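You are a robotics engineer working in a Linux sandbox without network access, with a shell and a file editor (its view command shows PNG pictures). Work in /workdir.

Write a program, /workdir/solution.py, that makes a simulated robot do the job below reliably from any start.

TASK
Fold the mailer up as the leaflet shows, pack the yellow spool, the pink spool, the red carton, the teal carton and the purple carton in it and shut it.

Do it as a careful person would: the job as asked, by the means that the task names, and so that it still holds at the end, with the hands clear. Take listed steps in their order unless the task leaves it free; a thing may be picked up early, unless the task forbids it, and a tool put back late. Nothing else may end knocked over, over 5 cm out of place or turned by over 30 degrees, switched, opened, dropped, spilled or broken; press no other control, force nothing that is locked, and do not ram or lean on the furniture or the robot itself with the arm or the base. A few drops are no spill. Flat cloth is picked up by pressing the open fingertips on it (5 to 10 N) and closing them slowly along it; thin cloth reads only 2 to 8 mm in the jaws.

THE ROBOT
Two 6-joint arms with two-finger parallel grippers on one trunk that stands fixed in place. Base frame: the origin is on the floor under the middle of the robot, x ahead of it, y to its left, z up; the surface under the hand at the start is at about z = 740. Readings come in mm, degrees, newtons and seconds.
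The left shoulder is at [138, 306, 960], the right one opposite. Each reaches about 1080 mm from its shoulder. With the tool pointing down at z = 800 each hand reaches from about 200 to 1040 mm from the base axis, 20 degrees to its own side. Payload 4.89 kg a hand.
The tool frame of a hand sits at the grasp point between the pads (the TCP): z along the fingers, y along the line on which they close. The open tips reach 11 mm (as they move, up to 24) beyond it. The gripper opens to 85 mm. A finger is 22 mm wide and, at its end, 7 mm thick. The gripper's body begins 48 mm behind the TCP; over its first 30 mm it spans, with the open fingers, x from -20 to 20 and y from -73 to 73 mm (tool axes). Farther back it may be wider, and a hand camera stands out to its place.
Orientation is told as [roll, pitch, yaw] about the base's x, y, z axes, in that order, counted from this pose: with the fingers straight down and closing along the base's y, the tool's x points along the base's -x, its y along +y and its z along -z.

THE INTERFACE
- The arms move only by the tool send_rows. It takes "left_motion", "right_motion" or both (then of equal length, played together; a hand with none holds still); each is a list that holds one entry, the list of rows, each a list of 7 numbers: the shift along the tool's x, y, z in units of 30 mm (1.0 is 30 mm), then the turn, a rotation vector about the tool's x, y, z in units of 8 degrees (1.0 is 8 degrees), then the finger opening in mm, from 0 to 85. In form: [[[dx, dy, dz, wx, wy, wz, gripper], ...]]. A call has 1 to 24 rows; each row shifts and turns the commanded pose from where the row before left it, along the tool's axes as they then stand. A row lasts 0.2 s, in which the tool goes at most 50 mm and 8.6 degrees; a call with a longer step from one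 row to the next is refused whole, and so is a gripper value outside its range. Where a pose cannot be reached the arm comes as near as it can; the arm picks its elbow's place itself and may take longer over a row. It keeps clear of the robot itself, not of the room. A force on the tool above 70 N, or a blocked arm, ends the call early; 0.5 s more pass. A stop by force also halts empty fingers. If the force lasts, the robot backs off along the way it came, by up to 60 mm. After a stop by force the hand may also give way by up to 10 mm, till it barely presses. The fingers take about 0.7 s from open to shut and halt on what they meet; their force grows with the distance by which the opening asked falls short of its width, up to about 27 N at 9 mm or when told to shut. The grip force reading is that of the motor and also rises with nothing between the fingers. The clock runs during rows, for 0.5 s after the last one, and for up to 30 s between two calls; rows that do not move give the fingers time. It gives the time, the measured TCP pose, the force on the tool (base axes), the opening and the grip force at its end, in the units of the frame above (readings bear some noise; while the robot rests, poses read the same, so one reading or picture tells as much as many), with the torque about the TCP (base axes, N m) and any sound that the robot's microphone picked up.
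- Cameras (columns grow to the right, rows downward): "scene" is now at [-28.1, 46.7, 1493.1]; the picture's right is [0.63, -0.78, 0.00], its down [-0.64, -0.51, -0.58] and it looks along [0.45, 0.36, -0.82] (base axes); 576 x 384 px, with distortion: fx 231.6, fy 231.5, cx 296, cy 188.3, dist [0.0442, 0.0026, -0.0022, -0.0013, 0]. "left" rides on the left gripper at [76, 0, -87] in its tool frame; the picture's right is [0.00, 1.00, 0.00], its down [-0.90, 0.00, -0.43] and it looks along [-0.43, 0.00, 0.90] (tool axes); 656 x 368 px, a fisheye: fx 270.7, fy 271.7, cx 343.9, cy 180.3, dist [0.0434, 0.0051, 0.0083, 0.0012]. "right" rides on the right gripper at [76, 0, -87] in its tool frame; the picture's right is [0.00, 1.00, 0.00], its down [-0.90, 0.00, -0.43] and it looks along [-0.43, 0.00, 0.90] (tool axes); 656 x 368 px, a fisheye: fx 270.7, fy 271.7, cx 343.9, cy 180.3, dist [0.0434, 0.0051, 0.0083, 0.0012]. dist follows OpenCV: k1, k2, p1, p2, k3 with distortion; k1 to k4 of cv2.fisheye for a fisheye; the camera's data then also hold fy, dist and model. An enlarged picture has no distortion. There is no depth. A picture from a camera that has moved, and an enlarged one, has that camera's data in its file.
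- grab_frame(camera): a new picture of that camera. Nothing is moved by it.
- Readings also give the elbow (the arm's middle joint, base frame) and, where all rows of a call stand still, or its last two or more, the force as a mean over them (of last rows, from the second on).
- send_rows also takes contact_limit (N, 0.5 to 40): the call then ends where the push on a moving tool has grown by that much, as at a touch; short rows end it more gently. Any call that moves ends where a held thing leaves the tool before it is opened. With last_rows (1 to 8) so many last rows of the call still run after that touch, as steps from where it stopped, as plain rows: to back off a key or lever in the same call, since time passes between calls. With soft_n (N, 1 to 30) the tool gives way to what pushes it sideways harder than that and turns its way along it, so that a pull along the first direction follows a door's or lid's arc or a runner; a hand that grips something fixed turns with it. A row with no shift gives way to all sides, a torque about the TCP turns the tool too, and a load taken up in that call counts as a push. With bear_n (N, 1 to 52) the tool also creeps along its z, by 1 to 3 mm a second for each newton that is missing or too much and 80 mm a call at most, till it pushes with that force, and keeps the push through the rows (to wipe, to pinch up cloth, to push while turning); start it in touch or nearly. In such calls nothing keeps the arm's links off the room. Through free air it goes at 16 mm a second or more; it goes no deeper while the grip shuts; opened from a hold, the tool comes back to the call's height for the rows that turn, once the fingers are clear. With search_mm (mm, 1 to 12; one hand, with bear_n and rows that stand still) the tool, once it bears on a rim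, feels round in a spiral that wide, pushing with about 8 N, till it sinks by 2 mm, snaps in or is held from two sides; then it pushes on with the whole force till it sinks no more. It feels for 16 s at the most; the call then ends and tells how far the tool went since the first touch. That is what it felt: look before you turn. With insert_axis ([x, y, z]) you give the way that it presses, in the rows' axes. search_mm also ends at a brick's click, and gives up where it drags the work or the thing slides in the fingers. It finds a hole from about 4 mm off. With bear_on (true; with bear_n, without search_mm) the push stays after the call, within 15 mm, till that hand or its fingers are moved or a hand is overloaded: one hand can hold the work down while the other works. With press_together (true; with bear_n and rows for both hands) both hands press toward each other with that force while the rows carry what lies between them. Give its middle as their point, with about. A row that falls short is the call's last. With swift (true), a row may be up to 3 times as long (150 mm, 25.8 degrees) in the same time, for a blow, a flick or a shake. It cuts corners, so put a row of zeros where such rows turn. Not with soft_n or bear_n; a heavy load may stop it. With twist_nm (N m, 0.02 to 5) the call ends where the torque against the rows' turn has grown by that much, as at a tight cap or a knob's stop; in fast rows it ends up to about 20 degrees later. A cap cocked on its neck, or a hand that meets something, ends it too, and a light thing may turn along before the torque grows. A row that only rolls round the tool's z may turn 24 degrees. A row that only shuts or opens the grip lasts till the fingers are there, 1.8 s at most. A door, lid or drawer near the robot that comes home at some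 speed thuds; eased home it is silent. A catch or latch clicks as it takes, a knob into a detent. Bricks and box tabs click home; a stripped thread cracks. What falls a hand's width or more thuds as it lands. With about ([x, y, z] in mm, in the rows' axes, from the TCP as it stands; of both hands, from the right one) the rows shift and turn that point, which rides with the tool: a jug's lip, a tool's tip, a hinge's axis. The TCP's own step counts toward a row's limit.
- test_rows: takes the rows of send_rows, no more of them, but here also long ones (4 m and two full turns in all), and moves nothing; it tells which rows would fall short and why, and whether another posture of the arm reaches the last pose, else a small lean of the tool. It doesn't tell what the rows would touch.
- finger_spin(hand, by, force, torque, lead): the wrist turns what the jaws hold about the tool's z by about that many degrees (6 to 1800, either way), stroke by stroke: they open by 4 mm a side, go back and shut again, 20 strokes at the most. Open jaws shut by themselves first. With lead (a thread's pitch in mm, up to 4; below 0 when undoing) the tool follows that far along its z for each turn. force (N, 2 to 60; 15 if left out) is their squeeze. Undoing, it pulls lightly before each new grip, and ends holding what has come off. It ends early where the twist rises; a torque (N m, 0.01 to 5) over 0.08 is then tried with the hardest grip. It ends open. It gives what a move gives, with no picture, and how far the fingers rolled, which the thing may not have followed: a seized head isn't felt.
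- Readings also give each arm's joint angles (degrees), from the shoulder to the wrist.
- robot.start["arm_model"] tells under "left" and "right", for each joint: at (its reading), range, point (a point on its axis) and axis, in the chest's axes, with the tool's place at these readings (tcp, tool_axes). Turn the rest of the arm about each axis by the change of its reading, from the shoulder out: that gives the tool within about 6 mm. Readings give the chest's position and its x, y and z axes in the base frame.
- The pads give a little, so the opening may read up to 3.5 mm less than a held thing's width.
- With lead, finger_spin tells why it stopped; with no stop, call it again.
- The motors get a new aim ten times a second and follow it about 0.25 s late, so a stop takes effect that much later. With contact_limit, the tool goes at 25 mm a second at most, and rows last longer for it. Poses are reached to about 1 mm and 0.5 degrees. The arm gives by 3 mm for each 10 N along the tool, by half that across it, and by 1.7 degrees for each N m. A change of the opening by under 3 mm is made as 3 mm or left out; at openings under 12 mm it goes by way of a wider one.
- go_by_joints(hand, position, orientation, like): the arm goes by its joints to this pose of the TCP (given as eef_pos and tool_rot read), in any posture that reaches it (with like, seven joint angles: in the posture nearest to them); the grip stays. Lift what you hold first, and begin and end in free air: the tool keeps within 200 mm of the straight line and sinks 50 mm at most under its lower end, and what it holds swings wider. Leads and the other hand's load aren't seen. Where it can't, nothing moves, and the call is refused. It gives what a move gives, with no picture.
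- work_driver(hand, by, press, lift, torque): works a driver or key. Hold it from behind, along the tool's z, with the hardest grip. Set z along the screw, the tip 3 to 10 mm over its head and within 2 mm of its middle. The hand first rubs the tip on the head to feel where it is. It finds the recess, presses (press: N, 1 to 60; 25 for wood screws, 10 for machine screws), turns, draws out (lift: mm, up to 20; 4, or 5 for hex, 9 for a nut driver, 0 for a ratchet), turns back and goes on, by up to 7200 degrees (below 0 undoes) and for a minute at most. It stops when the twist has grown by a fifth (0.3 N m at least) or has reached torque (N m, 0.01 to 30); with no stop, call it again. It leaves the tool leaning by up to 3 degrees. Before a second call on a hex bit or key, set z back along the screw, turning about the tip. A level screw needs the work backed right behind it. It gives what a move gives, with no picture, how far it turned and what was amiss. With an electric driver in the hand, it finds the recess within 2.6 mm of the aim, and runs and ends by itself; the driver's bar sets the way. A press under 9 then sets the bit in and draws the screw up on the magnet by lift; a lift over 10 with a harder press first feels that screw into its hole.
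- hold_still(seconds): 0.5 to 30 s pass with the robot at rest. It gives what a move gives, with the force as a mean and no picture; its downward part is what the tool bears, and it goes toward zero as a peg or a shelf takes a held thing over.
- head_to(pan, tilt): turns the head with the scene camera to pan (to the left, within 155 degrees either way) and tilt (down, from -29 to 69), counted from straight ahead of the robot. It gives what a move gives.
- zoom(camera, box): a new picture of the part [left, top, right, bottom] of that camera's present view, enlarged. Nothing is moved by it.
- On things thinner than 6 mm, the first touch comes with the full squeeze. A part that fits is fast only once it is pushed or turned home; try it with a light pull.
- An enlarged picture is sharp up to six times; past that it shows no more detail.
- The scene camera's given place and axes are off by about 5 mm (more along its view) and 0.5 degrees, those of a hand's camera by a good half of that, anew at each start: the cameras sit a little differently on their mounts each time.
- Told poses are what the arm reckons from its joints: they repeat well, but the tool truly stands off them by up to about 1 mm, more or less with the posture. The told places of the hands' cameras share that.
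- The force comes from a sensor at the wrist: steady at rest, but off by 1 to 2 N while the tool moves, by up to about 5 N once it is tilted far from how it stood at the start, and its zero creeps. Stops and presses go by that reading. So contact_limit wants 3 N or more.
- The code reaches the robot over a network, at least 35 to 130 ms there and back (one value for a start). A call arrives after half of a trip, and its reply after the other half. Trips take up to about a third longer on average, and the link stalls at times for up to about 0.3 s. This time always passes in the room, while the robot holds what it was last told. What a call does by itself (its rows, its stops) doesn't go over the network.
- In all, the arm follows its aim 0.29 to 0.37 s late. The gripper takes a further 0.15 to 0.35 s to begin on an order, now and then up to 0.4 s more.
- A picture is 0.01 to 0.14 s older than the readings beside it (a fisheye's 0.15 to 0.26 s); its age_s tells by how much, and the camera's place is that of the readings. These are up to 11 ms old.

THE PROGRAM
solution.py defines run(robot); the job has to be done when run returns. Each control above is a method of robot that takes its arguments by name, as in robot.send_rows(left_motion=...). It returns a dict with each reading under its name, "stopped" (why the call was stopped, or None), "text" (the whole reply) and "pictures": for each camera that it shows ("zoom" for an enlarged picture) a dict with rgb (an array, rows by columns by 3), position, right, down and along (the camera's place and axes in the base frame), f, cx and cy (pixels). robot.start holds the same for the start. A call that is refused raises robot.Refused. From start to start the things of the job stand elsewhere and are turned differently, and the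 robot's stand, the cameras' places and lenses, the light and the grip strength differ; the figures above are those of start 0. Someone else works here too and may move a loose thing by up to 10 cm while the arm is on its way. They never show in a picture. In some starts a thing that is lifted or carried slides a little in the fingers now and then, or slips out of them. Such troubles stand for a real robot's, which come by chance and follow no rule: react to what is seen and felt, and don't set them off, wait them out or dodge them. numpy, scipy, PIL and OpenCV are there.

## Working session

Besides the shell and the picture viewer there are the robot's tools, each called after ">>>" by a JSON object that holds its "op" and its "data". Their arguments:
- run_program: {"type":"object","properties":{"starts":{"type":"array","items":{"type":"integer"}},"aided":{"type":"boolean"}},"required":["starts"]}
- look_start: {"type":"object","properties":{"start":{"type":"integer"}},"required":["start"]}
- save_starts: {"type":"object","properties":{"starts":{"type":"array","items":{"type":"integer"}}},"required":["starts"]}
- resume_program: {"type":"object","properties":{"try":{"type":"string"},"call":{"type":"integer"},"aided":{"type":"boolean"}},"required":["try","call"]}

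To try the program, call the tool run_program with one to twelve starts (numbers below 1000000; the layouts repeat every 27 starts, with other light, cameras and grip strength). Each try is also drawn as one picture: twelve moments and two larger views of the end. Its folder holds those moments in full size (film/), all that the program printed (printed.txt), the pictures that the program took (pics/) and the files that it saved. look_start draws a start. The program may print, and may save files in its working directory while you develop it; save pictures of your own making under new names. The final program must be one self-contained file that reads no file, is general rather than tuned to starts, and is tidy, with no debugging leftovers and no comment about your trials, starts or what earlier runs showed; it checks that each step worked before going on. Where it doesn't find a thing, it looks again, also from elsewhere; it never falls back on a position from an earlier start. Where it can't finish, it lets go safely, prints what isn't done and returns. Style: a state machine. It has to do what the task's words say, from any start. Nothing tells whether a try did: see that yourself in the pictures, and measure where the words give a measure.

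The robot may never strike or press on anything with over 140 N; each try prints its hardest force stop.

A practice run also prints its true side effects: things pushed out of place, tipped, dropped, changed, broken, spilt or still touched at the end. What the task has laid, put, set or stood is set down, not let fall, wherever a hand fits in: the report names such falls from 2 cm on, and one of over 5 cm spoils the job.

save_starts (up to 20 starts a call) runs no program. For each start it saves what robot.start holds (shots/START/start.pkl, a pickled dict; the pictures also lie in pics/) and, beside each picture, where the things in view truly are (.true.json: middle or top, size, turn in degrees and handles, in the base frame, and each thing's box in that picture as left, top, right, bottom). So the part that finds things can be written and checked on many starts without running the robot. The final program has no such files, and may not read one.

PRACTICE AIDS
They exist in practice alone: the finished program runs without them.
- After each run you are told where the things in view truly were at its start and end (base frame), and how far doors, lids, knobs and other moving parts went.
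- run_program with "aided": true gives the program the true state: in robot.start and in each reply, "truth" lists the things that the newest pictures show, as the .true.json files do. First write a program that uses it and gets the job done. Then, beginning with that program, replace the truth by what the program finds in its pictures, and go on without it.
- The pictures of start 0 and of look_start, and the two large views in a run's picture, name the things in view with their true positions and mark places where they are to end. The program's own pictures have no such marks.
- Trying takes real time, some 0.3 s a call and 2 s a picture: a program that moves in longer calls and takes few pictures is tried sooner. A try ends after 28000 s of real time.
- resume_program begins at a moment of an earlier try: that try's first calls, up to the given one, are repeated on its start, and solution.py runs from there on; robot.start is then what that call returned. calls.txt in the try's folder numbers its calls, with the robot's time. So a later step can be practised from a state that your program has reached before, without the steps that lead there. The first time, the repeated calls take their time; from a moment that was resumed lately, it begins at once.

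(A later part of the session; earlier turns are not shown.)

```bash
cd /workdir && wc -l src/* && cat src/i_job.py
```

```text
   181 src/a_base.py
    80 src/b_arm.py
    89 src/c_view.py
   113 src/d_fit.py
   257 src/e_find.py
   189 src/f_plan.py
   287 src/g_rig.py
   260 src/h_fold.py
   710 src/i_job.py
  2166 total


# ---------------------------------------------------------------- the job

SLOTS = {  # in the order of packing: the place in the box, the way the jaws close and the width between them
    "purple carton": ((0, 46), 90, 32),
    "red carton": ((0, 7), 0, 52),
    "teal carton": ((0, -33.5), 0, 52),
    "yellow spool": ((-59, 1), 90, 50),
    "pink spool": ((59, 1), 90, 50),
}
OVER_CORNER = vec(-94, -70, HOVER + 10), HOLD_CORNER
SIDE_OF = {1: "right", -1: "left"}
LOCKED = {"front wall": 90, "wall top": 92, "inner wall": 87, "left side": 90, "right side": 90,
          "left front ear": 90, "right front ear": 90}
ROLLED = [{"front wall": wall, "wall top": top, "inner wall": inner}
          for wall, top, inner in ((0, 5, 12), (0, 15, 32), (25, 15, 30), (50, 25, 65), (50, 45, 70))]
SHUT = {"back wall": 89, "lid": 90, "flap": 88, "left back ear": 90, "right back ear": 90}
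AJAR = [{"back wall": wall, "lid": lid, "flap": flap}
        for wall, lid, flap in ((87, 77, 90), (82, 66, 55), (78, 56, 50), (72, 47, 50), (65, 38, 50), (55, 25, 50))]


def moved(pose, before):
    return np.linalg.norm((pose - before) * (1, 1, 3))


def grip_widths(name):
    return [size for size in set(ITEMS[name][:2]) if size < 60]


class State(enum.Enum):
    SURVEY = "find the mailer and the things"
    ARRANGE = "make room to work"
    SIDES = "fold up the sides"
    EARS = "fold in the ears"
    FRONT = "roll over the front wall and lock its tabs"
    WINGS = "crease the wings"
    FLAP = "crease the flap"
    BACK = "fold up the back wall"
    PACK = "pack the things"
    SHUT = "shut the lid"
    DONE = "done"


class Job:
    """The state machine. Each state's method does one piece of work, checks it and returns the next state."""

    def __init__(self, robot):
        self.rig = Rig(robot)
        self.pose, self.angles, self.items, self.packed = None, {}, {}, {}
        self.places, self.calibrated_at, self.held = None, None, None
        self.outcomes, self.strays, self.stuck, self.tries = [], set(), set(), collections.Counter()
        self.handlers = {State.SURVEY: self.survey, State.ARRANGE: self.arrange, State.SIDES: self.fold_side,
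                         State.EARS: self.fold_ears, State.FRONT: self.fold_front, State.WINGS: self.crease_wing,
                         State.FLAP: self.crease_flap, State.BACK: self.fold_back, State.PACK: self.pack_item,
                         State.SHUT: self.shut_lid}

    def run(self, state=State.SURVEY):
        failures = collections.Counter()
        while state is not State.DONE:
            try:
                state = self.handlers[state]()
            except Failed as trouble:
                print(f"Trouble trying to {state.value}: {trouble}.")
                failures[state] += 1
                self.let_go()
                if failures[state] > 5:
                    print("Not done: " + ", ".join(left.value for left in self.remaining()) + ".")
                    break
                state = State.SURVEY if self.places is None else State.ARRANGE
        self.withdraw()

    # ---- what is known

    def unfolded(self, part, least):
        """The mirrors that bring a panel which is not yet folded to the right hand."""
        return [mirror for mirror, side in SIDE_OF.items() if self.angles.get(f"{side} {part}", 0) < least]

    def remaining(self):
        angle = self.angles.get
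        pending = {State.SIDES: self.unfolded("side", 75),
                   State.EARS: self.unfolded("front ear", 70) + self.unfolded("back ear", 70),
                   State.FRONT: angle("front wall", 0) < 80,
                   State.WINGS: self.unfolded("wing", 80), State.FLAP: angle("flap", 0) < 35,
                   State.BACK: angle("back wall", 0) < 25, State.PACK: len(self.packed) < len(SLOTS),
                   State.SHUT: angle("lid", 0) < 85}
        return [state for state, waiting in pending.items() if waiting]

    def next_state(self):
        return State.ARRANGE if self.strays else (self.remaining() + [State.DONE])[0]

    def parts_left(self):
        users = {"sides": {State.SIDES, State.EARS, State.WINGS}, "front": {State.FRONT},
                 "flap": {State.FLAP}, "back": {State.BACK}, "lid": {State.SHUT}}
        return [part for part, states in users.items() if states & set(self.remaining())]

    def is_box(self):
        return State.BACK not in self.remaining()

    def loose_items(self):
        return {name: pose for name, pose in self.items.items() if name not in self.packed}

    def on_mailer(self, name):
        """A thing's pose in the mailer's frame."""
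        pose = self.items[name]
        return vec(*Frame(self.pose).local((*pose[:2], 0))[:2], wrap(2 * (pose[2] - self.pose[2])) / 2)

    def in_box(self, name):
        x, y, _ = self.on_mailer(name)
        return abs(x) < 90 and -62 < y < 72

    def in_slot(self, name, extra=0):
        leeway = (vec(7, 5, 6) + 2 * self.tries[name] if "carton" in name else vec(7, 18, 90)) + extra
        return self.is_box() and (abs(self.on_mailer(name) - (*SLOTS[name][0], 0)) < leeway).all()

    def things(self, without=None):
        """Points on the mailer and on the things that lie about."""
        points = [Frame(self.pose).point(card_points(self.angles))]
        for name, pose in self.items.items():
            if name != without:
                points += [(*pose[:2], BENCH_Z + ITEM_HEIGHT) + item_outline(name, pose[2]) * size for size in (1, 0.5)]
        return cKDTree(np.concatenate(points))

    # ---- getting about

    def travel(self, **goals):
        self.rig.travel(goals, self.things())

    def park(self, *hands):
        away = {hand: self.rig.parked[hand] for hand in hands
                if np.linalg.norm(self.rig.aim[hand].tip - self.rig.parked[hand].tip) > 10}
        if away:
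            self.travel(**away)

    def let_go(self):
        """Puts back a thing that is held, opens the fingers and takes both hands up and off the work."""
        if self.held:
            self.put_back()
        for hand in HANDS:
            width = self.rig.width(hand)
            aim = self.rig.aim[hand] = self.rig.measured(hand, min(width + 22, 85) if width > 1 else 0)
            rise = max(BENCH_Z + HOVER + 20 - aim.tip[2], 10)
            with contextlib.suppress(Failed):
                self.rig.play({hand: [aim] * 6 + [raised(aim, rise)]}, step=20, insist=2)

    def withdraw(self):
        if self.rig.parked:
            with contextlib.suppress(Failed):
                self.park(*HANDS)

    def hands(self, mirror):
        frame = Frame(self.pose, mirror)
        return Hand(self.rig, frame.left, frame), Hand(self.rig, frame.right, frame)

    def approach(self, mirror, left, right):
        """Brings both hands to stops over the mailer, makes sure where it lies and returns them."""
        for _ in range(3):
            before = self.pose
            hands = self.hands(mirror)
            self.travel(**{hand.name: hand.way((*stop, 0)[:3])[hand.name][0] for hand, stop in zip(hands, (left, right))})
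            self.locate()
            if moved(self.pose, before) < 12:
                return self.hands(mirror)
            if work_ease(self.rig.room, self.pose[None], self.parts_left())[0] < 2:
                break
        raise Failed("the mailer has been moved")

    def take_hold(self, mirror, spot, axes, force, against, ready):
        """The left hand holds the card down at a spot while the right one gets ready. Returns both."""
        holder, _ = self.approach(mirror, (vec(*spot, HOVER), axes), ready)
        hold(holder, spot, axes, force, against)
        before = self.pose
        self.locate()
        if moved(self.pose, before) > 8:
            raise Failed("the mailer has been moved")
        return self.hands(mirror)

    # ---- looking

    def mailer_views(self):
        middle = Frame(self.pose).point(MIDDLE)
        near = [hand for hand in HANDS if np.linalg.norm(self.rig.aim[hand].tip - middle) < 400]
        return [self.rig.zoom(np.concatenate(outlines(self.pose, self.angles)))] + [self.rig.look(hand) for hand in near]

    def locate(self, shapes=None):
        """Finds the mailer's pose anew, taking it to have one of these shapes. Returns the pictures."""
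        shapes = shapes or [self.angles]
        for attempt in range(3):
            views = self.mailer_views()
            for angles in by_likeness(views, self.pose, shapes):
                pose, _, share = fit_mailer(views, self.pose, angles, loose=list(angles),
                                            reaches=(12, 6) if self.calibrated_at is None else (10, 4, 2))
                if share > (0.55, 0.55, 0.45)[attempt]:
                    self.pose, self.angles = pose, angles
                    for name, (x, y, turn) in self.packed.items():
                        self.items[name] = vec(*Frame(pose).point((x, y, 0))[:2], pose[2] + turn)
                    return views
            if attempt and not self.held:
                self.park(*HANDS)
            scene, yaws = self.rig.look("scene"), self.pose[2] + np.arange(-45, 46, 5)
            guess, share = max((search_mailer(scene, angles, self.pose, yaws) for angles in shapes), key=second)
            if share > 0.35:
                self.pose = guess
        raise Failed("the mailer is not to be seen")

    def expect(self, *outcomes):
        """Names the ways in which the creases may stand after the next piece of work, the wanted one first."""
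        self.outcomes = [{**self.angles, **outcome} for outcome in outcomes]

    def reconsider(self):
        """Finds the mailer's pose, and which of the expected shapes it has."""
        views = self.locate(self.outcomes)
        if self.outcomes:
            if len(views) == 1:
                views += self.look_over(Frame(self.pose).origin)
            self.angles, self.outcomes = by_likeness(views, self.pose, self.outcomes)[0], []

    def confirm(self):
        """Checks in pictures that the creases stand as wanted."""
        wanted = self.outcomes[0]
        self.reconsider()
        if self.angles is not wanted:
            raise Failed("the card has sprung back")

    def calibrate(self):
        """Learns how the cameras sit on their mounts from pictures of the flat blank. Returns the pictures."""
        for _ in range(3):
            self.park(*HANDS)
            self.locate()
            before, views = self.pose, []
            for hand in HANDS:
                for pose in self.rig.viewpoints(hand, Frame(self.pose).point(MIDDLE), 2, self.things()):
                    self.travel(**{hand: pose})
                    views.append(self.rig.look(hand))
                self.park(hand)
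            views += self.locate()[:1]
            if np.linalg.norm(self.pose - before) < 4:
                self.pose, _, share = fit_mailer(views, self.pose, {}, cameras=list(self.rig.errors), reaches=(20, 10, 4, 2))
                if share > 0.6:
                    self.calibrated_at = self.pose
                    return views
        raise Failed("the pictures of the blank do not agree")

    def spot_item(self, name, views, least=0.54):
        """The pose of a thing in the picture that shows it best, or None."""
        allowed = (self.rig.room.inset(MAP) > -10) & (np.linalg.norm(MAP - Frame(self.pose).point(MIDDLE), axis=-1) < 640)
        pose, score = max((find_item(view, name, allowed) for view in views), key=second)
        return pose if score > least else None

    def look_over(self, target, count=1, slanting=False):
        """Pictures of a place from the nearer hand."""
        hand, views = min(HANDS, key=lambda hand: np.linalg.norm(shoulder(hand) - target)), []
        for viewpoint in self.rig.viewpoints(hand, target, count, self.things(), slanting):
            self.park(OTHER[hand])
            self.travel(**{hand: viewpoint})
            views.append(self.rig.look(hand))
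        self.learn(views)
        return views

    def learn(self, views):
        self.rig.room.learn(views, outlines(self.pose, self.angles) + [footprint(*item) for item in self.items.items()])

    def search_item(self, name, least=0.54):
        """Looks for a thing again, first from where the hands are, then from over the bench."""
        pose = self.spot_item(name, [self.rig.look(camera) for camera in self.rig.errors], least)
        room = self.rig.room
        middle = room.bench.local(Frame(self.pose).point(MIDDLE))
        targets = [room.bench.point((middle[0] + x, y, 0)) for x, y in ((0, 250), (-300, 180), (280, 180), (-300, 400), (280, 400))]
        if name in self.items:
            targets.insert(0, vec(*self.items[name][:2], BENCH_Z))
        for target in targets:
            if pose is None:
                pose = self.spot_item(name, self.look_over(target) + [self.rig.look("scene")], least)
        if pose is None:
            raise Failed(f"the {name} is not to be seen")
        self.items[name] = pose

    # ---- handling the things

    def grip_option(self, hand, middle, axes, width, things):
        """A grip round a point: its ease, the hand, the pose with open jaws and the width between them."""
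        lean = np.linalg.norm(lean_and_camera(axes)[0])
        tip = middle + axes[:, 2] * (TIP[2] - tip_depth(width) + 6 - 0.1 * lean)
        grips = [Pose(tip, axes, min(width + spare, 85)) for spare in (22, 11)]
        squeeze, grip = max(((min(jaw_gap(grip, things), 0), grip) for grip in grips), key=first)
        ease, balls = self.rig.ease_alone(hand, tip + np.outer((8, 45, HOVER), Z), np.tile(axes, (3, 1, 1)), grip.opening)
        detour = abs(solve_arm(hand, tip, axes)[0][5]) / 60 + np.linalg.norm(tip - shoulder(hand)) / 200 + lean / 3
        ease = min(ease.min(), hand_gap(balls, things).min() + 10, 25) + 2 * squeeze - 3 * (grip is grips[1])
        return ease - detour + 5, hand, grip, width

    def best_grip(self, name, hands, widths, leans=(0,)):
        """The easiest way to grip a thing that lies flat."""
        pose, things = self.items[name], self.things(without=name)
        middle = vec(*pose[:2], BENCH_Z + THICK * self.in_box(name) + 8)
        return max((self.grip_option(hand, middle, tool(pose[2] + turn, lean, pose[2] + turn), width, things)
                    for hand, width, lean, turn in itertools.product(hands, widths, leans, range(0, 360, 15))
                    if "spool" in name or (turn + 90 * (width == ITEMS[name][0])) % 180 == 0), key=first)

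    def fallen_grip(self, name, middle, axes):
        """The best grip on a thing that stands or leans: merit, hand, pose, width, and the lean that lays it down."""
        things, options = self.things(without=name), []
        closings = [(axes[:, 0], ITEMS[name][0]), (axes[:, 1], ITEMS[name][1])]
        if "spool" in name:
            closings = [(axes @ heading(angle), ITEMS[name][0]) for angle in range(0, 180, 20)]
< truncated lines 315-420 >
... space = np.minimum(item_room(route, spots) - ITEMS[name][0] / 2 - 25, cKDTree(others).query(spots[:, :2])[0] - 100)
        middle, options = vec(*known[:2], BENCH_Z), []
        for turn in range(-90, 91, 45):
            axes = spin(Z, turn) @ grip.axes
            ease = np.min([self.rig.ease_alone(hand, spots + Z * rise, np.tile(held, (len(spots), 1, 1)), 85)[0]
                           for rise, held in ((10, axes), (HOVER, axes), (HOVER, tool(azimuth(axes[:, 0]))))], 0)
            cost = (np.linalg.norm(spots - middle, axis=1) / 25 + abs(turn) / 30 + np.maximum(25 - ease, 0)
                    + np.maximum(-space, 0) + 5 * np.maximum(-np.minimum(space + 12, ease), 0))
            spot = spots[cost.argmin()]
            options.append((cost.min(), Pose(spot + spin(Z, turn) @ (grip.tip - middle), axes, grip.opening), known[2] + turn))
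        return min(options, key=first)

    def put_aside(self, name, route):
        """Moves a thing to a free place, with the hand that does it more easily."""
        widths, leans = grip_widths(name), (0, -20, 20)

        def cost(hand):
            ease, _, grip, _ = self.best_grip(name, [hand], widths, leans)
            return self.free_place(name, hand, grip, route)[0] - ease + 20 * max(-ease, 0)

        hand, grip = self.pick(name, [min(HANDS, key=cost)], widths, leans)
        _, place, yaw = self.free_place(name, hand, grip, route)
        self.carry(name, hand, place, 12)
        self.set_down(name, hand, place, yaw)

    def recover(self, name):
        """Looks at how a stray thing lies. Returns whether it can stay like that, else moves it."""
        target = vec(*self.items[name][:2], BENCH_Z + ITEM_HEIGHT)
        middle, axes = fit_fallen(self.look_over(target, 3, slanting=True), name, self.items[name], self.in_box(name))
        self.items[name] = vec(*middle[:2], azimuth(axes[:, 0]))
        flat = abs(axes[2, 2]) > cos(12) and middle[2] < BENCH_Z + 18
        if flat and self.in_slot(name):
            self.packed[name] = self.on_mailer(name)
            return True
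        option = self.best_grip(name, HANDS, grip_widths(name)) if flat else self.fallen_grip(name, middle, axes)
        if self.is_box() and self.in_box(name) and abs(axes[2, 2]) > cos(35) and (option[0] < 0 or name in self.stuck):
            self.stuck.discard(name)
            if self.draw_clear(name, middle[2] - BENCH_Z + ITEM_HEIGHT / 2):
                return False
        if not flat:
            self.lay_flat(name, middle, *option)
        return flat

    def draw_clear(self, name, height):
        """Drags a thing in the box to its slot or away from the walls. Returns whether there was a way to go."""
        spot, goal = self.on_mailer(name)[:2], vec(*SLOTS[name][0])
        if np.linalg.norm(spot - goal) > (60 if "spool" in name else 25):
            goal = vec(math.copysign(60, spot[0]), 1) if abs(spot[0]) > 30 else vec(0, -15)
        self.tries[name] += 0.5
        if np.linalg.norm(spot - goal) < 4:
            return False
        mirror = 1 if spot[0] > 0 else -1
        top = vec(abs(spot[0]), spot[1], height)
        holder, worker = self.approach(mirror, OVER_CORNER, (vec(*top[:2], HOVER + 10), UPRIGHT))
        hold_corner(holder)
        drag_item(worker, top, goal * (mirror, 1))
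        holder.rise(HOVER + 20)
        self.items[name][:2] = Frame(self.pose).point((*goal, 0))[:2]
        return True

    def lay_flat(self, name, middle, merit, hand, grip, width, lean):
        """Takes a thing that stands or leans, and lays it on a free place."""
        if merit < -25:
            raise Failed(f"the hands have no room at the {name}")
        camera = azimuth(grip.axes[:, 1]) + 90
        self.items[name][2] = camera + 90 * (width == ITEMS[name][0])
        laid = self.grip_option(hand, vec(*middle[:2], BENCH_Z + 9), tool(camera, lean, camera), width, self.things())[2]
        _, place, yaw = self.free_place(name, hand, laid._replace(opening=width), self.pose[None])
        self.park(OTHER[hand])
        self.travel(**{hand: raised(grip, HOVER)})
        if not self.take(name, hand, grip, width, 45):
            raise Failed(f"the {name} cannot be gripped")
        self.rig.play({hand: [raised(self.rig.aim[hand], 50)]}, step=20)
        self.carry(name, hand, place, 45)
        self.set_down(name, hand, place, yaw, slack=45)

    def slide(self, route):
        """Slides the mailer along the first part of a route: the blank under fingertips, the box by its front wall."""
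        def lies_flat(name):
            return name is None or (not self.angles.get(name) and lies_flat(PANELS[name][0]))

        def poses(pose, height, opening):
            return {hand: Pose(Frame(pose).point(spot + Z * height), Frame(pose).tool(axes), opening)
                    for hand, (spot, axes) in fingers.items()}

        def play(*stops, **how):
            self.rig.play({hand: [stop[hand] for stop in stops] for hand in fingers}, **how)

        if self.is_box():
            (part, fingers), opening = plan_drag(self.rig.room, route[:6], WALL_SPOTS, (0, 180)), 30
        else:
            (part, fingers), opening = plan_push(self.rig.room, route, list(filter(lies_flat, PUSH_SPOTS))), 0
        self.park(*(set(HANDS) - set(fingers)))
        self.travel(**poses(self.pose, HOVER, opening))
        self.locate()
        if moved(self.pose, part[0]) > 12:
            return
        play(poses(self.pose, 12 + opening, opening), pause=2)
        self.locate()
        if moved(self.pose, part[0]) > 15:
            return
        play(poses(self.pose, -0.5, opening), step=2.5, pause=1, insist=1)
        if opening:
            play(poses(self.pose, -0.5, 0), pause=5, insist=1)
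        play(*(poses(pose + (self.pose - part[0]), -0.5, 0) for pose in part), step=14, pause=1, insist=3)
        self.pose = part[-1]
        if opening:
            play(poses(self.pose, -0.5, opening), pause=5, insist=1)
        play(poses(self.pose, 10, opening), poses(self.pose, HOVER + 30, opening), pause=2)
        self.locate()

    # ---- the states

    def survey(self):
        rig = self.rig
        views = [rig.look(camera) for camera in rig.errors]
        pan, tilt = rig.readings["head pan, tilt"]
        for turn in (-35, 35, 0):
            self.pose, share = search_mailer(views[0], {}, (600, 0), range(-180, 180, 5))
            if share > 0.45:
                break
            views[0] = rig.turn_head(pan + turn, tilt)
        else:
            raise Failed("the blank is not to be seen")
        rig.room = Room(*find_bench(views[0], self.pose))
        self.items = {}
        self.learn([rig.balanced(view) for view in views])
        rig.find_parking(self.pose)
        fresh = self.calibrate() + [rig.look(camera) for camera in rig.errors]
        rig.room = Room(*find_bench(views[0], self.pose))
        self.learn(views + fresh)
        self.items = {name: pose for name in ITEMS if (pose := self.spot_item(name, fresh)) is not None}
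        for name in ITEMS:
            if name not in self.items:
                self.search_item(name)
            self.learn([])
            if on_map(rig.room.tall, self.items[name]) < 170:
                self.look_over(vec(*self.items[name][:2], BENCH_Z))
        self.places = work_places(rig.room)
        return State.ARRANGE

    def arrange(self):
        self.reconsider()
        self.tries["arranging"] += 1
        if self.tries["arranging"] > 40:
            raise Failed("it comes to no end")
        for name in sorted(self.strays):
            self.search_item(name, 0.4)
            if not self.recover(name):
                return State.ARRANGE
            self.strays.remove(name)
        route, blocking = self.pose[None], []
        if not self.is_box() or work_ease(self.rig.room, route, self.parts_left())[0] < 2:
            route = plan_slide(self.rig.room, self.places, self.pose, self.loose_items(), self.parts_left())
            blocking = in_the_way(route, self.loose_items())
        if blocking:
            self.put_aside(blocking[0], route)
        elif len(route) > 1:
            self.slide(route)
        else:
            self.rig.find_parking(self.pose)
            if not self.angles and np.linalg.norm((self.pose - self.calibrated_at)[:2]) > 40:
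                self.calibrate()
            if self.packed and not self.angles["lid"] > 20:
                self.check_contents()
            return self.next_state()
        return State.ARRANGE

    def raise_panel(self, mirror, name, outcomes, holding, crease, out, length, top):
        """One hand holds the card down while the other lifts a panel by its edge and folds it over."""
        axes = UPRIGHT if out[0] else SIDEWAYS
        holder, worker = self.take_hold(mirror, *holding, 35, out, (crease + out * (length + 15) + Z * HOVER, axes))
        self.expect(*outcomes)
        if self.angles.get(name, 0) < 15:
            lift_edge(worker, crease, out, length, axes, force=10 if out[0] else 12, top=42)
        fold_panel(worker, crease, out, length, axes, top, seconds=4 if top > 90 else 1)
        holder.rise(HOVER + 20)
        self.confirm()
        return self.next_state()

    def fold_side(self):
        mirror = self.unfolded("side", 75)[0]
        side, front, back = (f"{SIDE_OF[mirror]} {part}" for part in ("side", "front ear", "back ear"))
        outcomes = [{side: angle, front: ear, back: ear} for angle, ear in ((90, -35), (0, 0), (25, 0), (50, 0))]
        return self.raise_panel(mirror, side, outcomes, ((-45, 0), HOLD_BESIDE), X * SIDE_X, X, SIDE_LEN, 165)

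    def fold_ears(self):
        mirror = min(self.unfolded("front ear", 70) + self.unfolded("back ear", 70))
        side, front, back = (f"{SIDE_OF[mirror]} {part}" for part in ("side", "front ear", "back ear"))
        holder, worker = self.take_hold(mirror, (-45, 0), HOLD_BESIDE, 22, 0, (vec(145, -95, HOVER), UPRIGHT))
        self.expect(*({side: 88, front: a, back: b} for a in (82, 10, -35) for b in (94, 10, -35)))
        for ear, end, top in ((front, -1, 150), (back, 1, 170)):
            if self.angles[ear] < 70:
                fold_ear(worker, end, -62, top)
        stand_side(worker)
        holder.rise(HOVER + 20)
        before = self.pose
        self.confirm()
        if moved(self.pose, before) > 8:
            self.angles = {**self.angles, front: 10, back: 10}
            raise Failed("the mailer has moved under the hands")
        return self.next_state()

    def fold_front(self):
        holder, worker = self.take_hold(better_mirror(self.rig.room, self.pose, "front"), (10, 20), HOLD_BEHIND, 38, -Y,
                                        (vec(25, -186, HOVER), SIDEWAYS))
        self.expect(LOCKED, *ROLLED)
        wall = self.angles.get("front wall", 0)
        if self.angles.get("inner wall", 0) < 20:
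            lift_edge(worker, vec(25, -125, 0), -Y, 47, SIDEWAYS, force=14, top=58)
        if wall < 35:
            roll_front(worker)
        else:
            stand_front(worker)
        self.rig.heard = ""
        pinch_front(holder, worker)
        press_tabs(worker, holder)
        self.confirm()
        return self.next_state()

    def crease_wing(self):
        mirror = self.unfolded("wing", 80)[0]
        wing = f"{SIDE_OF[mirror]} wing"
        return self.raise_panel(mirror, wing, [{wing: angle} for angle in (92, 0, 25, 50)], ((-40, 200), HOLD_BESIDE),
                                vec(WING_X, 200, 0), X, WING_LEN, 165)

    def crease_flap(self):
        mirror = better_mirror(self.rig.room, self.pose, "flap")
        return self.raise_panel(mirror, "flap", [{"flap": angle} for angle in (48, 0, 18)], ((0, 160), HOLD_BEFORE),
                                Y * FLAP_Y, Y, FLAP_LEN, 88)

    def fold_back(self):
        holder, worker = self.approach(better_mirror(self.rig.room, self.pose, "back"), OVER_CORNER,
                                       (vec(40, FLAP_Y, HOVER), SIDEWAYS, 72))
        hold_corner(holder)
        self.expect(*({"back wall": wall, "lid": lid} for wall, lid in ((39, 2), (0, 0), (12, 2), (0, 35))))
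        swing_back_wall(worker)
        holder.rise(HOVER + 20)
        self.confirm()
        return self.next_state()

    def pack_item(self):
        name = next(name for name in SLOTS if name not in self.packed)
        (x, y), closing, width = SLOTS[name]
        if "carton" in name:
            y += max(min([0] + [at[1] - SLOTS[other][0][1] for other, at in self.packed.items() if "carton" in other]), -4)
        if self.best_grip(name, HANDS, [width])[0] < 0:
            self.put_aside(name, self.pose[None])
        hand, _ = self.pick(name, HANDS, [width])

        def place(camera):
            frame = Frame(self.pose)
            return Pose(frame.point((x, y, THICK + 2 + tip_depth(width) - TIP[2])), frame.tool(tool(camera)), width)

        def merit(camera):
            tip, axes, _ = place(camera)
            wrists = [solve_arm(hand, *pose[:2])[0][5] for pose in (place(camera), self.rig.aim[hand])]
            return (min(self.rig.ease_alone(hand, tip + Z * 30, axes, width)[0], 15)
                    - abs(wrists[0] - wrists[1]) / 60 - 5 * (wrap(camera) == 90))

        camera = max((closing - 90, closing + 90), key=merit)
        for _ in range(3):
            before = self.pose
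            self.carry(name, hand, place(camera), 56)
            self.locate()
            if moved(self.pose, before) < 12:
                break
        self.set_down(name, hand, place(camera), self.pose[2])
        self.items[name], score = fit_item(self.rig.look(hand), name, self.items[name], THICK)
        self.tries[name] += 1
        if score < 0.35 or not self.in_slot(name):
            self.strays.add(name)
            raise Failed(f"the {name} is not in its place")
        self.packed[name] = self.on_mailer(name)
        if len(self.packed) == len(SLOTS):
            self.check_contents()
        return self.next_state()

    def check_contents(self):
        """Looks into the box from above; a packed thing that is not in its slot counts as stray."""
        views = self.look_over(Frame(self.pose).origin) + self.locate()
        for name in list(self.packed):
            self.items[name], score = max((fit_item(view, name, self.items[name], THICK) for view in views), key=second)
            if score < 0.3 or not self.in_slot(name, extra=2):
                del self.packed[name]
                self.strays.add(name)

    def shut_lid(self):
        tucker, pusher = self.approach(better_mirror(self.rig.room, self.pose, "lid"), OVER_CORNER,
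                                       (vec(-20, 265, 170), BACKWARD))
        self.expect(SHUT, {}, *AJAR)
        swing_lid(tucker, pusher)
        self.tries["lid"] += 1
        tuck_flap(tucker, pusher, min(1.5 + 2 * self.tries["lid"], 7))
        self.rig.wait(4)
        self.confirm()
        return self.next_state()


def run(robot):
    Job(robot).run()
```

```bash
cd /workdir && sed -n 312,422p src/i_job.py
```

```text
                tilt_left = 100 if width == ITEM_HEIGHT else abs(levelling - final)
                ease, *grip = self.grip_option(hand, middle + Z * 2, turn, width, things)
                options.append((min(ease, 8) - tilt_left / 8 - 15 * abs(line[2]) - 4 * (width > 70), *grip, final))
        return max(options, key=first, default=[-math.inf] * 5)

    def pick(self, name, hands, widths, leans=(0,)):
        """Grips a thing that lies flat and lifts it a little. Returns the hand and its pose at the grip."""
        for _ in range(4):
            ease, hand, grip, width = self.best_grip(name, hands, widths, leans)
            if ease < -6:
                break
            self.park(OTHER[hand])
            self.travel(**{hand: raised(grip, HOVER)})
            grip = self.centred(name, hand, grip, 20)
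            if grip:
                self.rig.play({hand: [raised(grip, 50), raised(grip, 24)]}, step=25, pause=2)
                grip = self.centred(name, hand, grip, 8)
            if grip and self.take(name, hand, grip, width, 24):
                return self.held[1:]
        self.strays.add(name)
        raise Failed(f"the {name} cannot be gripped")

    def take(self, name, hand, grip, width, height):
        """Lowers the open jaws from a height round a thing, grips it and lifts it a little. Returns whether it is held."""
        self.rig.play({hand: [raised(grip, height)]})
        self.stuck.add(name)
        if self.rig.play({hand: [grip]}, step=5, contact_limit=8) and self.rig.aim[hand].tip[2] > grip.tip[2] + 4:
            return False
        self.rig.play({hand: [grip._replace(opening=width - 5)]}, pause=5)
        if not width - 4.2 < self.rig.width(hand) < width + 1.5:
            self.rig.play({hand: [grip]}, pause=4, insist=1)
            return False
        self.held = name, hand, grip._replace(opening=width)
        self.stuck.remove(name)
        self.rig.play({hand: [Pose(grip.tip + Z * 12, grip.axes, width - 5)]}, step=12)
        return True

    def centred(self, name, hand, grip, tolerance):
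        """The grip, corrected by a picture from the hand; None if the thing lies elsewhere."""
        known = self.items[name]
        pose, score = fit_item(self.rig.look(hand), name, known, THICK * self.in_box(name))
        if score < 0.4:
            self.travel(**{hand: raised(grip, HOVER + 50)})
            self.search_item(name)
            return None
        shift, turn = vec(*(pose - known)[:2], 0), wrap(2 * (pose[2] - known[2])) / 2 * ("carton" in name)
        self.items[name] = pose
        if max(np.linalg.norm(shift), abs(turn)) < tolerance:
            return Pose(grip.tip + shift, spin(Z, turn) @ grip.axes, grip.opening)

    def holding(self):
        _, hand, grip = self.held
        return self.rig.width(hand) > grip.opening - 4.2

    def carry(self, name, hand, place, height):
        """Brings the held thing to a height over a place, keeping it as low as the way allows."""
        goal = Pose(place.tip + Z * height, place.axes, self.held[2].opening - 5)
        self.rig.travel({hand: goal}, self.things(without=name), loaded=True)
        if not self.holding():
            raise Failed(f"the {name} has slipped out")

    def set_down(self, name, hand, place, yaw, slack=12):
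        """Lowers the held thing till it stands, opens and rises."""
        squeeze = self.held[2].opening - 5
        self.rig.play({hand: [Pose(vec(*place.tip[:2], self.rig.aim[hand].tip[2]), place.axes, squeeze)]}, step=15)
        self.rig.play({hand: [Pose(place.tip - Z * 0.5, place.axes, squeeze)]}, step=5, contact_limit=6)
        if not self.holding():
            raise Failed(f"the {name} has slipped out")
        if self.rig.aim[hand].tip[2] > place.tip[2] + slack:
            raise Failed(f"something is in the way of the {name}")
        there = self.rig.aim[hand]._replace(opening=squeeze + 12)
        self.rig.play({hand: [there]}, pause=4, insist=1)
        self.held, self.items[name] = None, vec(*(place.tip - place.axes[:, 2] * 4)[:2], yaw)
        self.rig.play({hand: [there._replace(tip=vec(*there.tip[:2], BENCH_Z + HOVER + 5))]}, step=25, pause=2)

    def put_back(self):
        """Returns a thing that is still held to where it lay, or notes where it was lost."""
        name, hand, grip = self.held
        with contextlib.suppress(Failed):
            if self.holding():
                self.carry(name, hand, grip, 12)
                self.set_down(name, hand, grip, self.items[name][2])
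        if self.held:
            here = self.rig.aim[hand]
            if self.holding():
                with contextlib.suppress(Failed):
                    self.rig.play({hand: [here._replace(tip=vec(*here.tip[:2], grip.tip[2]))]}, step=5, contact_limit=6)
            self.held, self.strays = None, self.strays | {name}
            self.items[name] = vec(*here.tip[:2], self.items[name][2])

    def free_place(self, name, hand, grip, route):
        """The nearest free place off the blank's route where an upright hand can reach a thing.

        Returns the cost of going there, the hand's pose and the thing's new turn.
        """
        room, known = self.rig.room, self.items[name]
        spots = MAP[::4, ::4][(room.inset(MAP[::4, ::4]) > 50) & (room.low[::4, ::4] > 70)]
        others = np.array([pose[:2] for other, pose in self.items.items() if other != name])
        space = np.minimum(item_room(route, spots) - ITEMS[name][0] / 2 - 25, cKDTree(others).query(spots[:, :2])[0] - 100)
        middle, options = vec(*known[:2], BENCH_Z), []
        for turn in range(-90, 91, 45):
            axes = spin(Z, turn) @ grip.axes
            ease = np.min([self.rig.ease_alone(hand, spots + Z * rise, np.tile(held, (len(spots), 1, 1)), 85)[0]
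                           for rise, held in ((10, axes), (HOVER, axes), (HOVER, tool(azimuth(axes[:, 0]))))], 0)
            cost = (np.linalg.norm(spots - middle, axis=1) / 25 + abs(turn) / 30 + np.maximum(25 - ease, 0)
                    + np.maximum(-space, 0) + 5 * np.maximum(-np.minimum(space + 12, ease), 0))
            spot = spots[cost.argmin()]
            options.append((cost.min(), Pose(spot + spin(Z, turn) @ (grip.tip - middle), axes, grip.opening), known[2] + turn))
        return min(options, key=first)

    def put_aside(self, name, route):
```

```bash
cd /workdir && cat src/d_fit.py src/c_view.py; ls; ls -d tries/*311* 2>/dev/null; cat dev/lg
```

```text
# ---------------------------------------------------------------- fitting the mailer to pictures

RIMS = {name: rim(name, 5) for name in PANELS}


def place_panels(pose, angles):
    frame = Frame(pose)
    return {name: (frame.axes @ turn, frame.point(shift)) for name, (turn, shift) in panel_frames(angles).items()}


def draw_panel(view, image, name, turn, shift):
    corners = np.array([(*p, 0) for p in PANELS[name][3]], float)
    outline = np.concatenate([np.linspace(a, b, 5)[:-1] for a, b in zip(corners, np.roll(corners, -1, 0))])
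    for height in (0, THICK / 2, THICK):
        pixels = view.project((outline + Z * height) @ turn.T + shift)
        cv2.fillPoly(image, [np.round(pixels * 8).astype(np.int32)], 1, shift=3)


def facing_rim(view, name, turn, shift):
    """The rim of the panel's face toward the camera: flat points, pixels, outward normals, pixels per mm."""
    points, along = RIMS[name]
    upper = (view.placement()[0] - shift) @ turn[:, 2] > THICK / 2
    points = points + Z * THICK * upper
    placed = points @ turn.T + shift
    pixels = view.project(placed)
    tangent = view.project(placed + along @ turn.T) - pixels
    normal = tangent[:, ::-1] * (1, -1) / (np.linalg.norm(tangent, axis=1, keepdims=True) + 1e-9)
    scale = view.lens["f"] / np.linalg.norm(placed - view.placement()[0], axis=1)
    return points, pixels, normal * (-1 if upper else 1), scale


def match_outline(view, pose, angles, reach):
    """Pairs points on the model's outline with the card's edge in the picture, up to reach mm away."""
    panels, colours, shape = place_panels(pose, angles), view.colours(), silhouette(view, pose, angles)
    matches, expected = [], 0
    for name, placing in panels.items():
        points, pixels, normal, scale = facing_rim(view, name, *placing)
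        step = np.maximum(scale * 0.5, 0.55)[:, None]
        offsets = np.arange(-2 * reach - 5, 2 * reach + 6) * step
        line = pixels[:, None] + normal[:, None] * offsets[..., None]
        mid, near = 2 * reach + 5, min(2 * reach + 4, 9)
        usable = ((view.sample(shape, line[:, mid + near:]) < 0.1).all(1)
                  & view.seen(line[:, mid - near:mid + near + 1]).all(1))
        expected += usable.sum()
        profile = view.sample(colours, line)
        warmth, brown = profile[..., 0] - profile[..., 2], brownness(profile)
        drop = warmth[:, 2:-6] + warmth[:, 3:-5] - warmth[:, 5:-3] - warmth[:, 6:-2]
        fair = is_card(profile[:, :-8]) & (brown[:, 8:] < 0.8 * brown[:, :-8]) & view.seen(line[:, 8:])
        rows, best = np.arange(len(points)), (drop * fair)[:, 1:-1].argmax(1) + 1
        a, b, c = (drop[rows, best + i] for i in (-1, 0, 1))
        good = usable & fair[rows, best] & (b > 0.08) & (b >= a) & (b >= c)
        offset = (best + 4 - mid + 0.5 * (a - c) / np.minimum(a - 2 * b + c, -1e-6))[:, None] * step
        if good.any():
            matches.append((view, name, points[good], (pixels + normal * offset)[good],
                            (normal / np.maximum(scale, 0.7)[:, None])[good]))
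    return matches, expected


def misfit(matches, pose, angles):
    panels = place_panels(pose, angles)
    return np.concatenate([dot(view.project(points @ panels[name][0].T + panels[name][1]) - found, normal)
                           for view, name, points, found, normal in matches])


def fit_mailer(views, pose, angles, loose=(), cameras=(), reaches=(10, 4, 2)):
    """Refines the pose, the loose creases and the errors of the named cameras.

    Returns the pose, the angles and the share of the outline in view that lies on an edge of card.
    """
    errors = views[0].errors
    values = np.concatenate([pose, [angles[name] for name in loose], *(errors[c] for c in cameras)])
    spread = np.concatenate([[30, 30, 10], [6] * len(loose), *([3, 3, 3, 0.3, 0.3, 0.3] for _ in cameras)])
    prior = np.concatenate([values[:3 + len(loose)], np.zeros(6 * len(cameras))])

    def unpack(v):
        for camera, error in zip(cameras, v[3 + len(loose):].reshape(-1, 6)):
            errors[camera] = error
        return v[:3], {**angles, **dict(zip(loose, v[3:]))}

    for reach in reaches:
        found = [match_outline(view, *unpack(values), reach) for view in views]
        matches = [m for some, _ in found for m in some]
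        if sum(len(m[2]) for m in matches) < 15:
            return pose, angles, 0.0
        for _ in range(4):
            r = misfit(matches, *unpack(values))
            nudges = np.diag(spread * 0.01)
            slope = np.stack([misfit(matches, *unpack(values + n)) - r for n in nudges], 1) / (spread * 0.01)
            weight = 0.5 / (1 + (r / (0.25 * reach)) ** 2)
            normal = slope.T @ (slope * weight[:, None]) + np.diag(spread ** -2.0)
            values = values - np.linalg.solve(normal, slope.T @ (weight * r) + (values - prior) / spread ** 2)
    pose, angles = unpack(values)
    return pose, angles, (abs(misfit(matches, pose, angles)) < 0.75 * reaches[-1]).sum() / sum(count for _, count in found)


def silhouette(view, pose, angles):
    shape = np.zeros(view.clear.shape, np.uint8)
    for name, placing in place_panels(pose, angles).items():
        draw_panel(view, shape, name, *placing)
    return shape.astype(np.float32)


def by_likeness(views, pose, shapes):
    """Sorts sets of crease angles by how much card and how little else they cover. The first wins a near tie."""
    scores = np.zeros(len(shapes))
    for view in views * (len(shapes) > 1):
        votes = np.where(is_card(view.colours()), 1, -1) * view.clear
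        area = (np.linalg.norm(view.placement()[0] - Frame(pose).origin) / view.lens["f"]) ** 2
        scores += [(silhouette(view, pose, angles) * votes).sum() * area for angles in shapes]
    scores[0] += 150 * len(views)
    return [shapes[index] for index in np.argsort(-scores)]


# ---------------------------------------------------------------- pictures

class View:
    """One picture with its camera, and a mask of the pixels that the robot does not hide."""

    def __init__(self, picture, camera, mount, readings, errors):
        self.camera, self.mount, self.errors, self.lens = camera, mount, errors, picture
        self.rgb = np.asarray(picture["rgb"], np.float32)
        self.told_position = np.array(picture["position"], float)
        self.told_axes = np.array([picture[k] for k in ("right", "down", "along")], float)
        self.white = np.ones(3)
        self.clear = np.ones(self.rgb.shape[:2], np.uint8)
        for hand in HANDS:
            self.hide(hand, readings)

    def placement(self):
        error = self.errors[self.camera]
        turn = spin(self.mount @ error[3:], 1)
        return self.told_position + self.mount @ error[:3], self.told_axes @ turn.T

    def project(self, points):
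        position, axes = self.placement()
        x, y, z = np.moveaxis((points - position) @ axes.T, -1, 0)
        lens, k = self.lens, self.lens.get("dist")
        if lens.get("model") == "fisheye":
            r = np.hypot(x, y) + 1e-9
            t = np.minimum(np.arctan2(r, z), 1.5)
            scale = t * np.polyval([*k[::-1], 1], t * t) / r
            u, v = x * scale, y * scale
        else:
            u, v = np.clip(np.stack([x, y]) / np.maximum(z, 1e-3), -3, 3)
            if k is not None:
                r2 = u * u + v * v
                scale = 1 + r2 * (k[0] + r2 * (k[1] + r2 * k[4]))
                u, v = (u * scale + 2 * k[2] * u * v + k[3] * (r2 + 2 * u * u),
                        v * scale + 2 * k[3] * u * v + k[2] * (r2 + 2 * v * v))
        return np.stack([u * lens["f"] + lens["cx"], v * lens.get("fy", lens["f"]) + lens["cy"]], -1)

    def hide(self, hand, readings):
        tcp, axes = vec(*readings[f"{hand}_eef_pos"]), from_rpy(readings[f"{hand}_tool_rot"])
        opening = float(np.clip(readings[f"{hand}_gripper_width"], 0, 85))
        balls = arm_balls(hand, tcp, axes, opening)[2]
        if hand == self.camera:
            balls = balls[:11]
            centre = (round(self.lens["cx"]), round(self.lens["cy"]))
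            self.clear &= cv2.circle(np.zeros_like(self.clear), centre, round(self.lens["f"] * 1.15), 1, -1)
        position, looking = self.placement()
        ring = np.linspace(0, 2 * np.pi, 12, endpoint=False)[:, None]
        for *centre, radius in balls:
            ray = centre - position
            if ray @ looking[2] > 0.2 * np.linalg.norm(ray):
                a = np.cross(ray, looking[0])
                b = np.cross(ray, a)
                circle = np.cos(ring) * a / np.linalg.norm(a) + np.sin(ring) * b / np.linalg.norm(b)
                outline = self.project(centre + circle * (radius * 1.2 + (2 if radius < 60 else 15)))
                cv2.fillPoly(self.clear, [np.round(outline).astype(np.int32)], 0)

    def sample(self, image, pixels):
        flat = pixels.reshape(-1, pixels.shape[-2], 2).astype(np.float32)
        values = cv2.remap(image, flat[..., 0], flat[..., 1], cv2.INTER_LINEAR)
        return values.reshape(pixels.shape[:-1] + image.shape[2:])

    def seen(self, pixels):
        return self.sample(self.clear.astype(np.float32), pixels) > 0.99

    def balance(self, points):
        """Takes the colour of the bench, which most of these points show, as grey."""
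        pixels = self.project(points)
        colours = self.sample(self.rgb, pixels)[self.seen(pixels)]
        grey = colours[np.ptp(colours, axis=1) < 0.25 * colours.max(1)]
        if len(grey) > 20:
            self.white = np.median(grey, 0)

    def colours(self):
        """The picture in units of the bench's grey."""
        return cv2.GaussianBlur(self.rgb, (0, 0), 0.6) / self.white.astype(np.float32)


def brownness(colours):
    """About 1 on the card, in light or shade, and 0 on the bench."""
    r, b = colours[..., 0], colours[..., 2]
    return (r - b) / (r + b + 0.15) / 0.28


def is_card(colours):
    r, g, b = np.moveaxis(colours, -1, 0)
    return (brownness(colours) > 0.45) & (g - b > 0.3 * (r - b)) & (g - b < 0.8 * (r - b))
__pycache__
dev
pics
runs
shots
solution.py
src
start0
#!/bin/bash
# lg run start from to : compact log between call numbers
awk -v a=${3:-0} -v b=${4:-9999} '{ if ($1 ~ /^[0-9]+$/) n=$1; if (n>=a && n<=b) print }' /workdir/runs/$1_start$2/log.txt | sed -e 's/ stops so far: [0-9]*, the hardest at [0-9]* N//' -e 's/; the commanded pose.*//' -e 's/(the readings are.*//' -e 's/  */ /g' -e 's/\[ /[/g' -e 's/ \]/]/g' | grep -v "@ locate" | cut -c1-${5:-200}
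```

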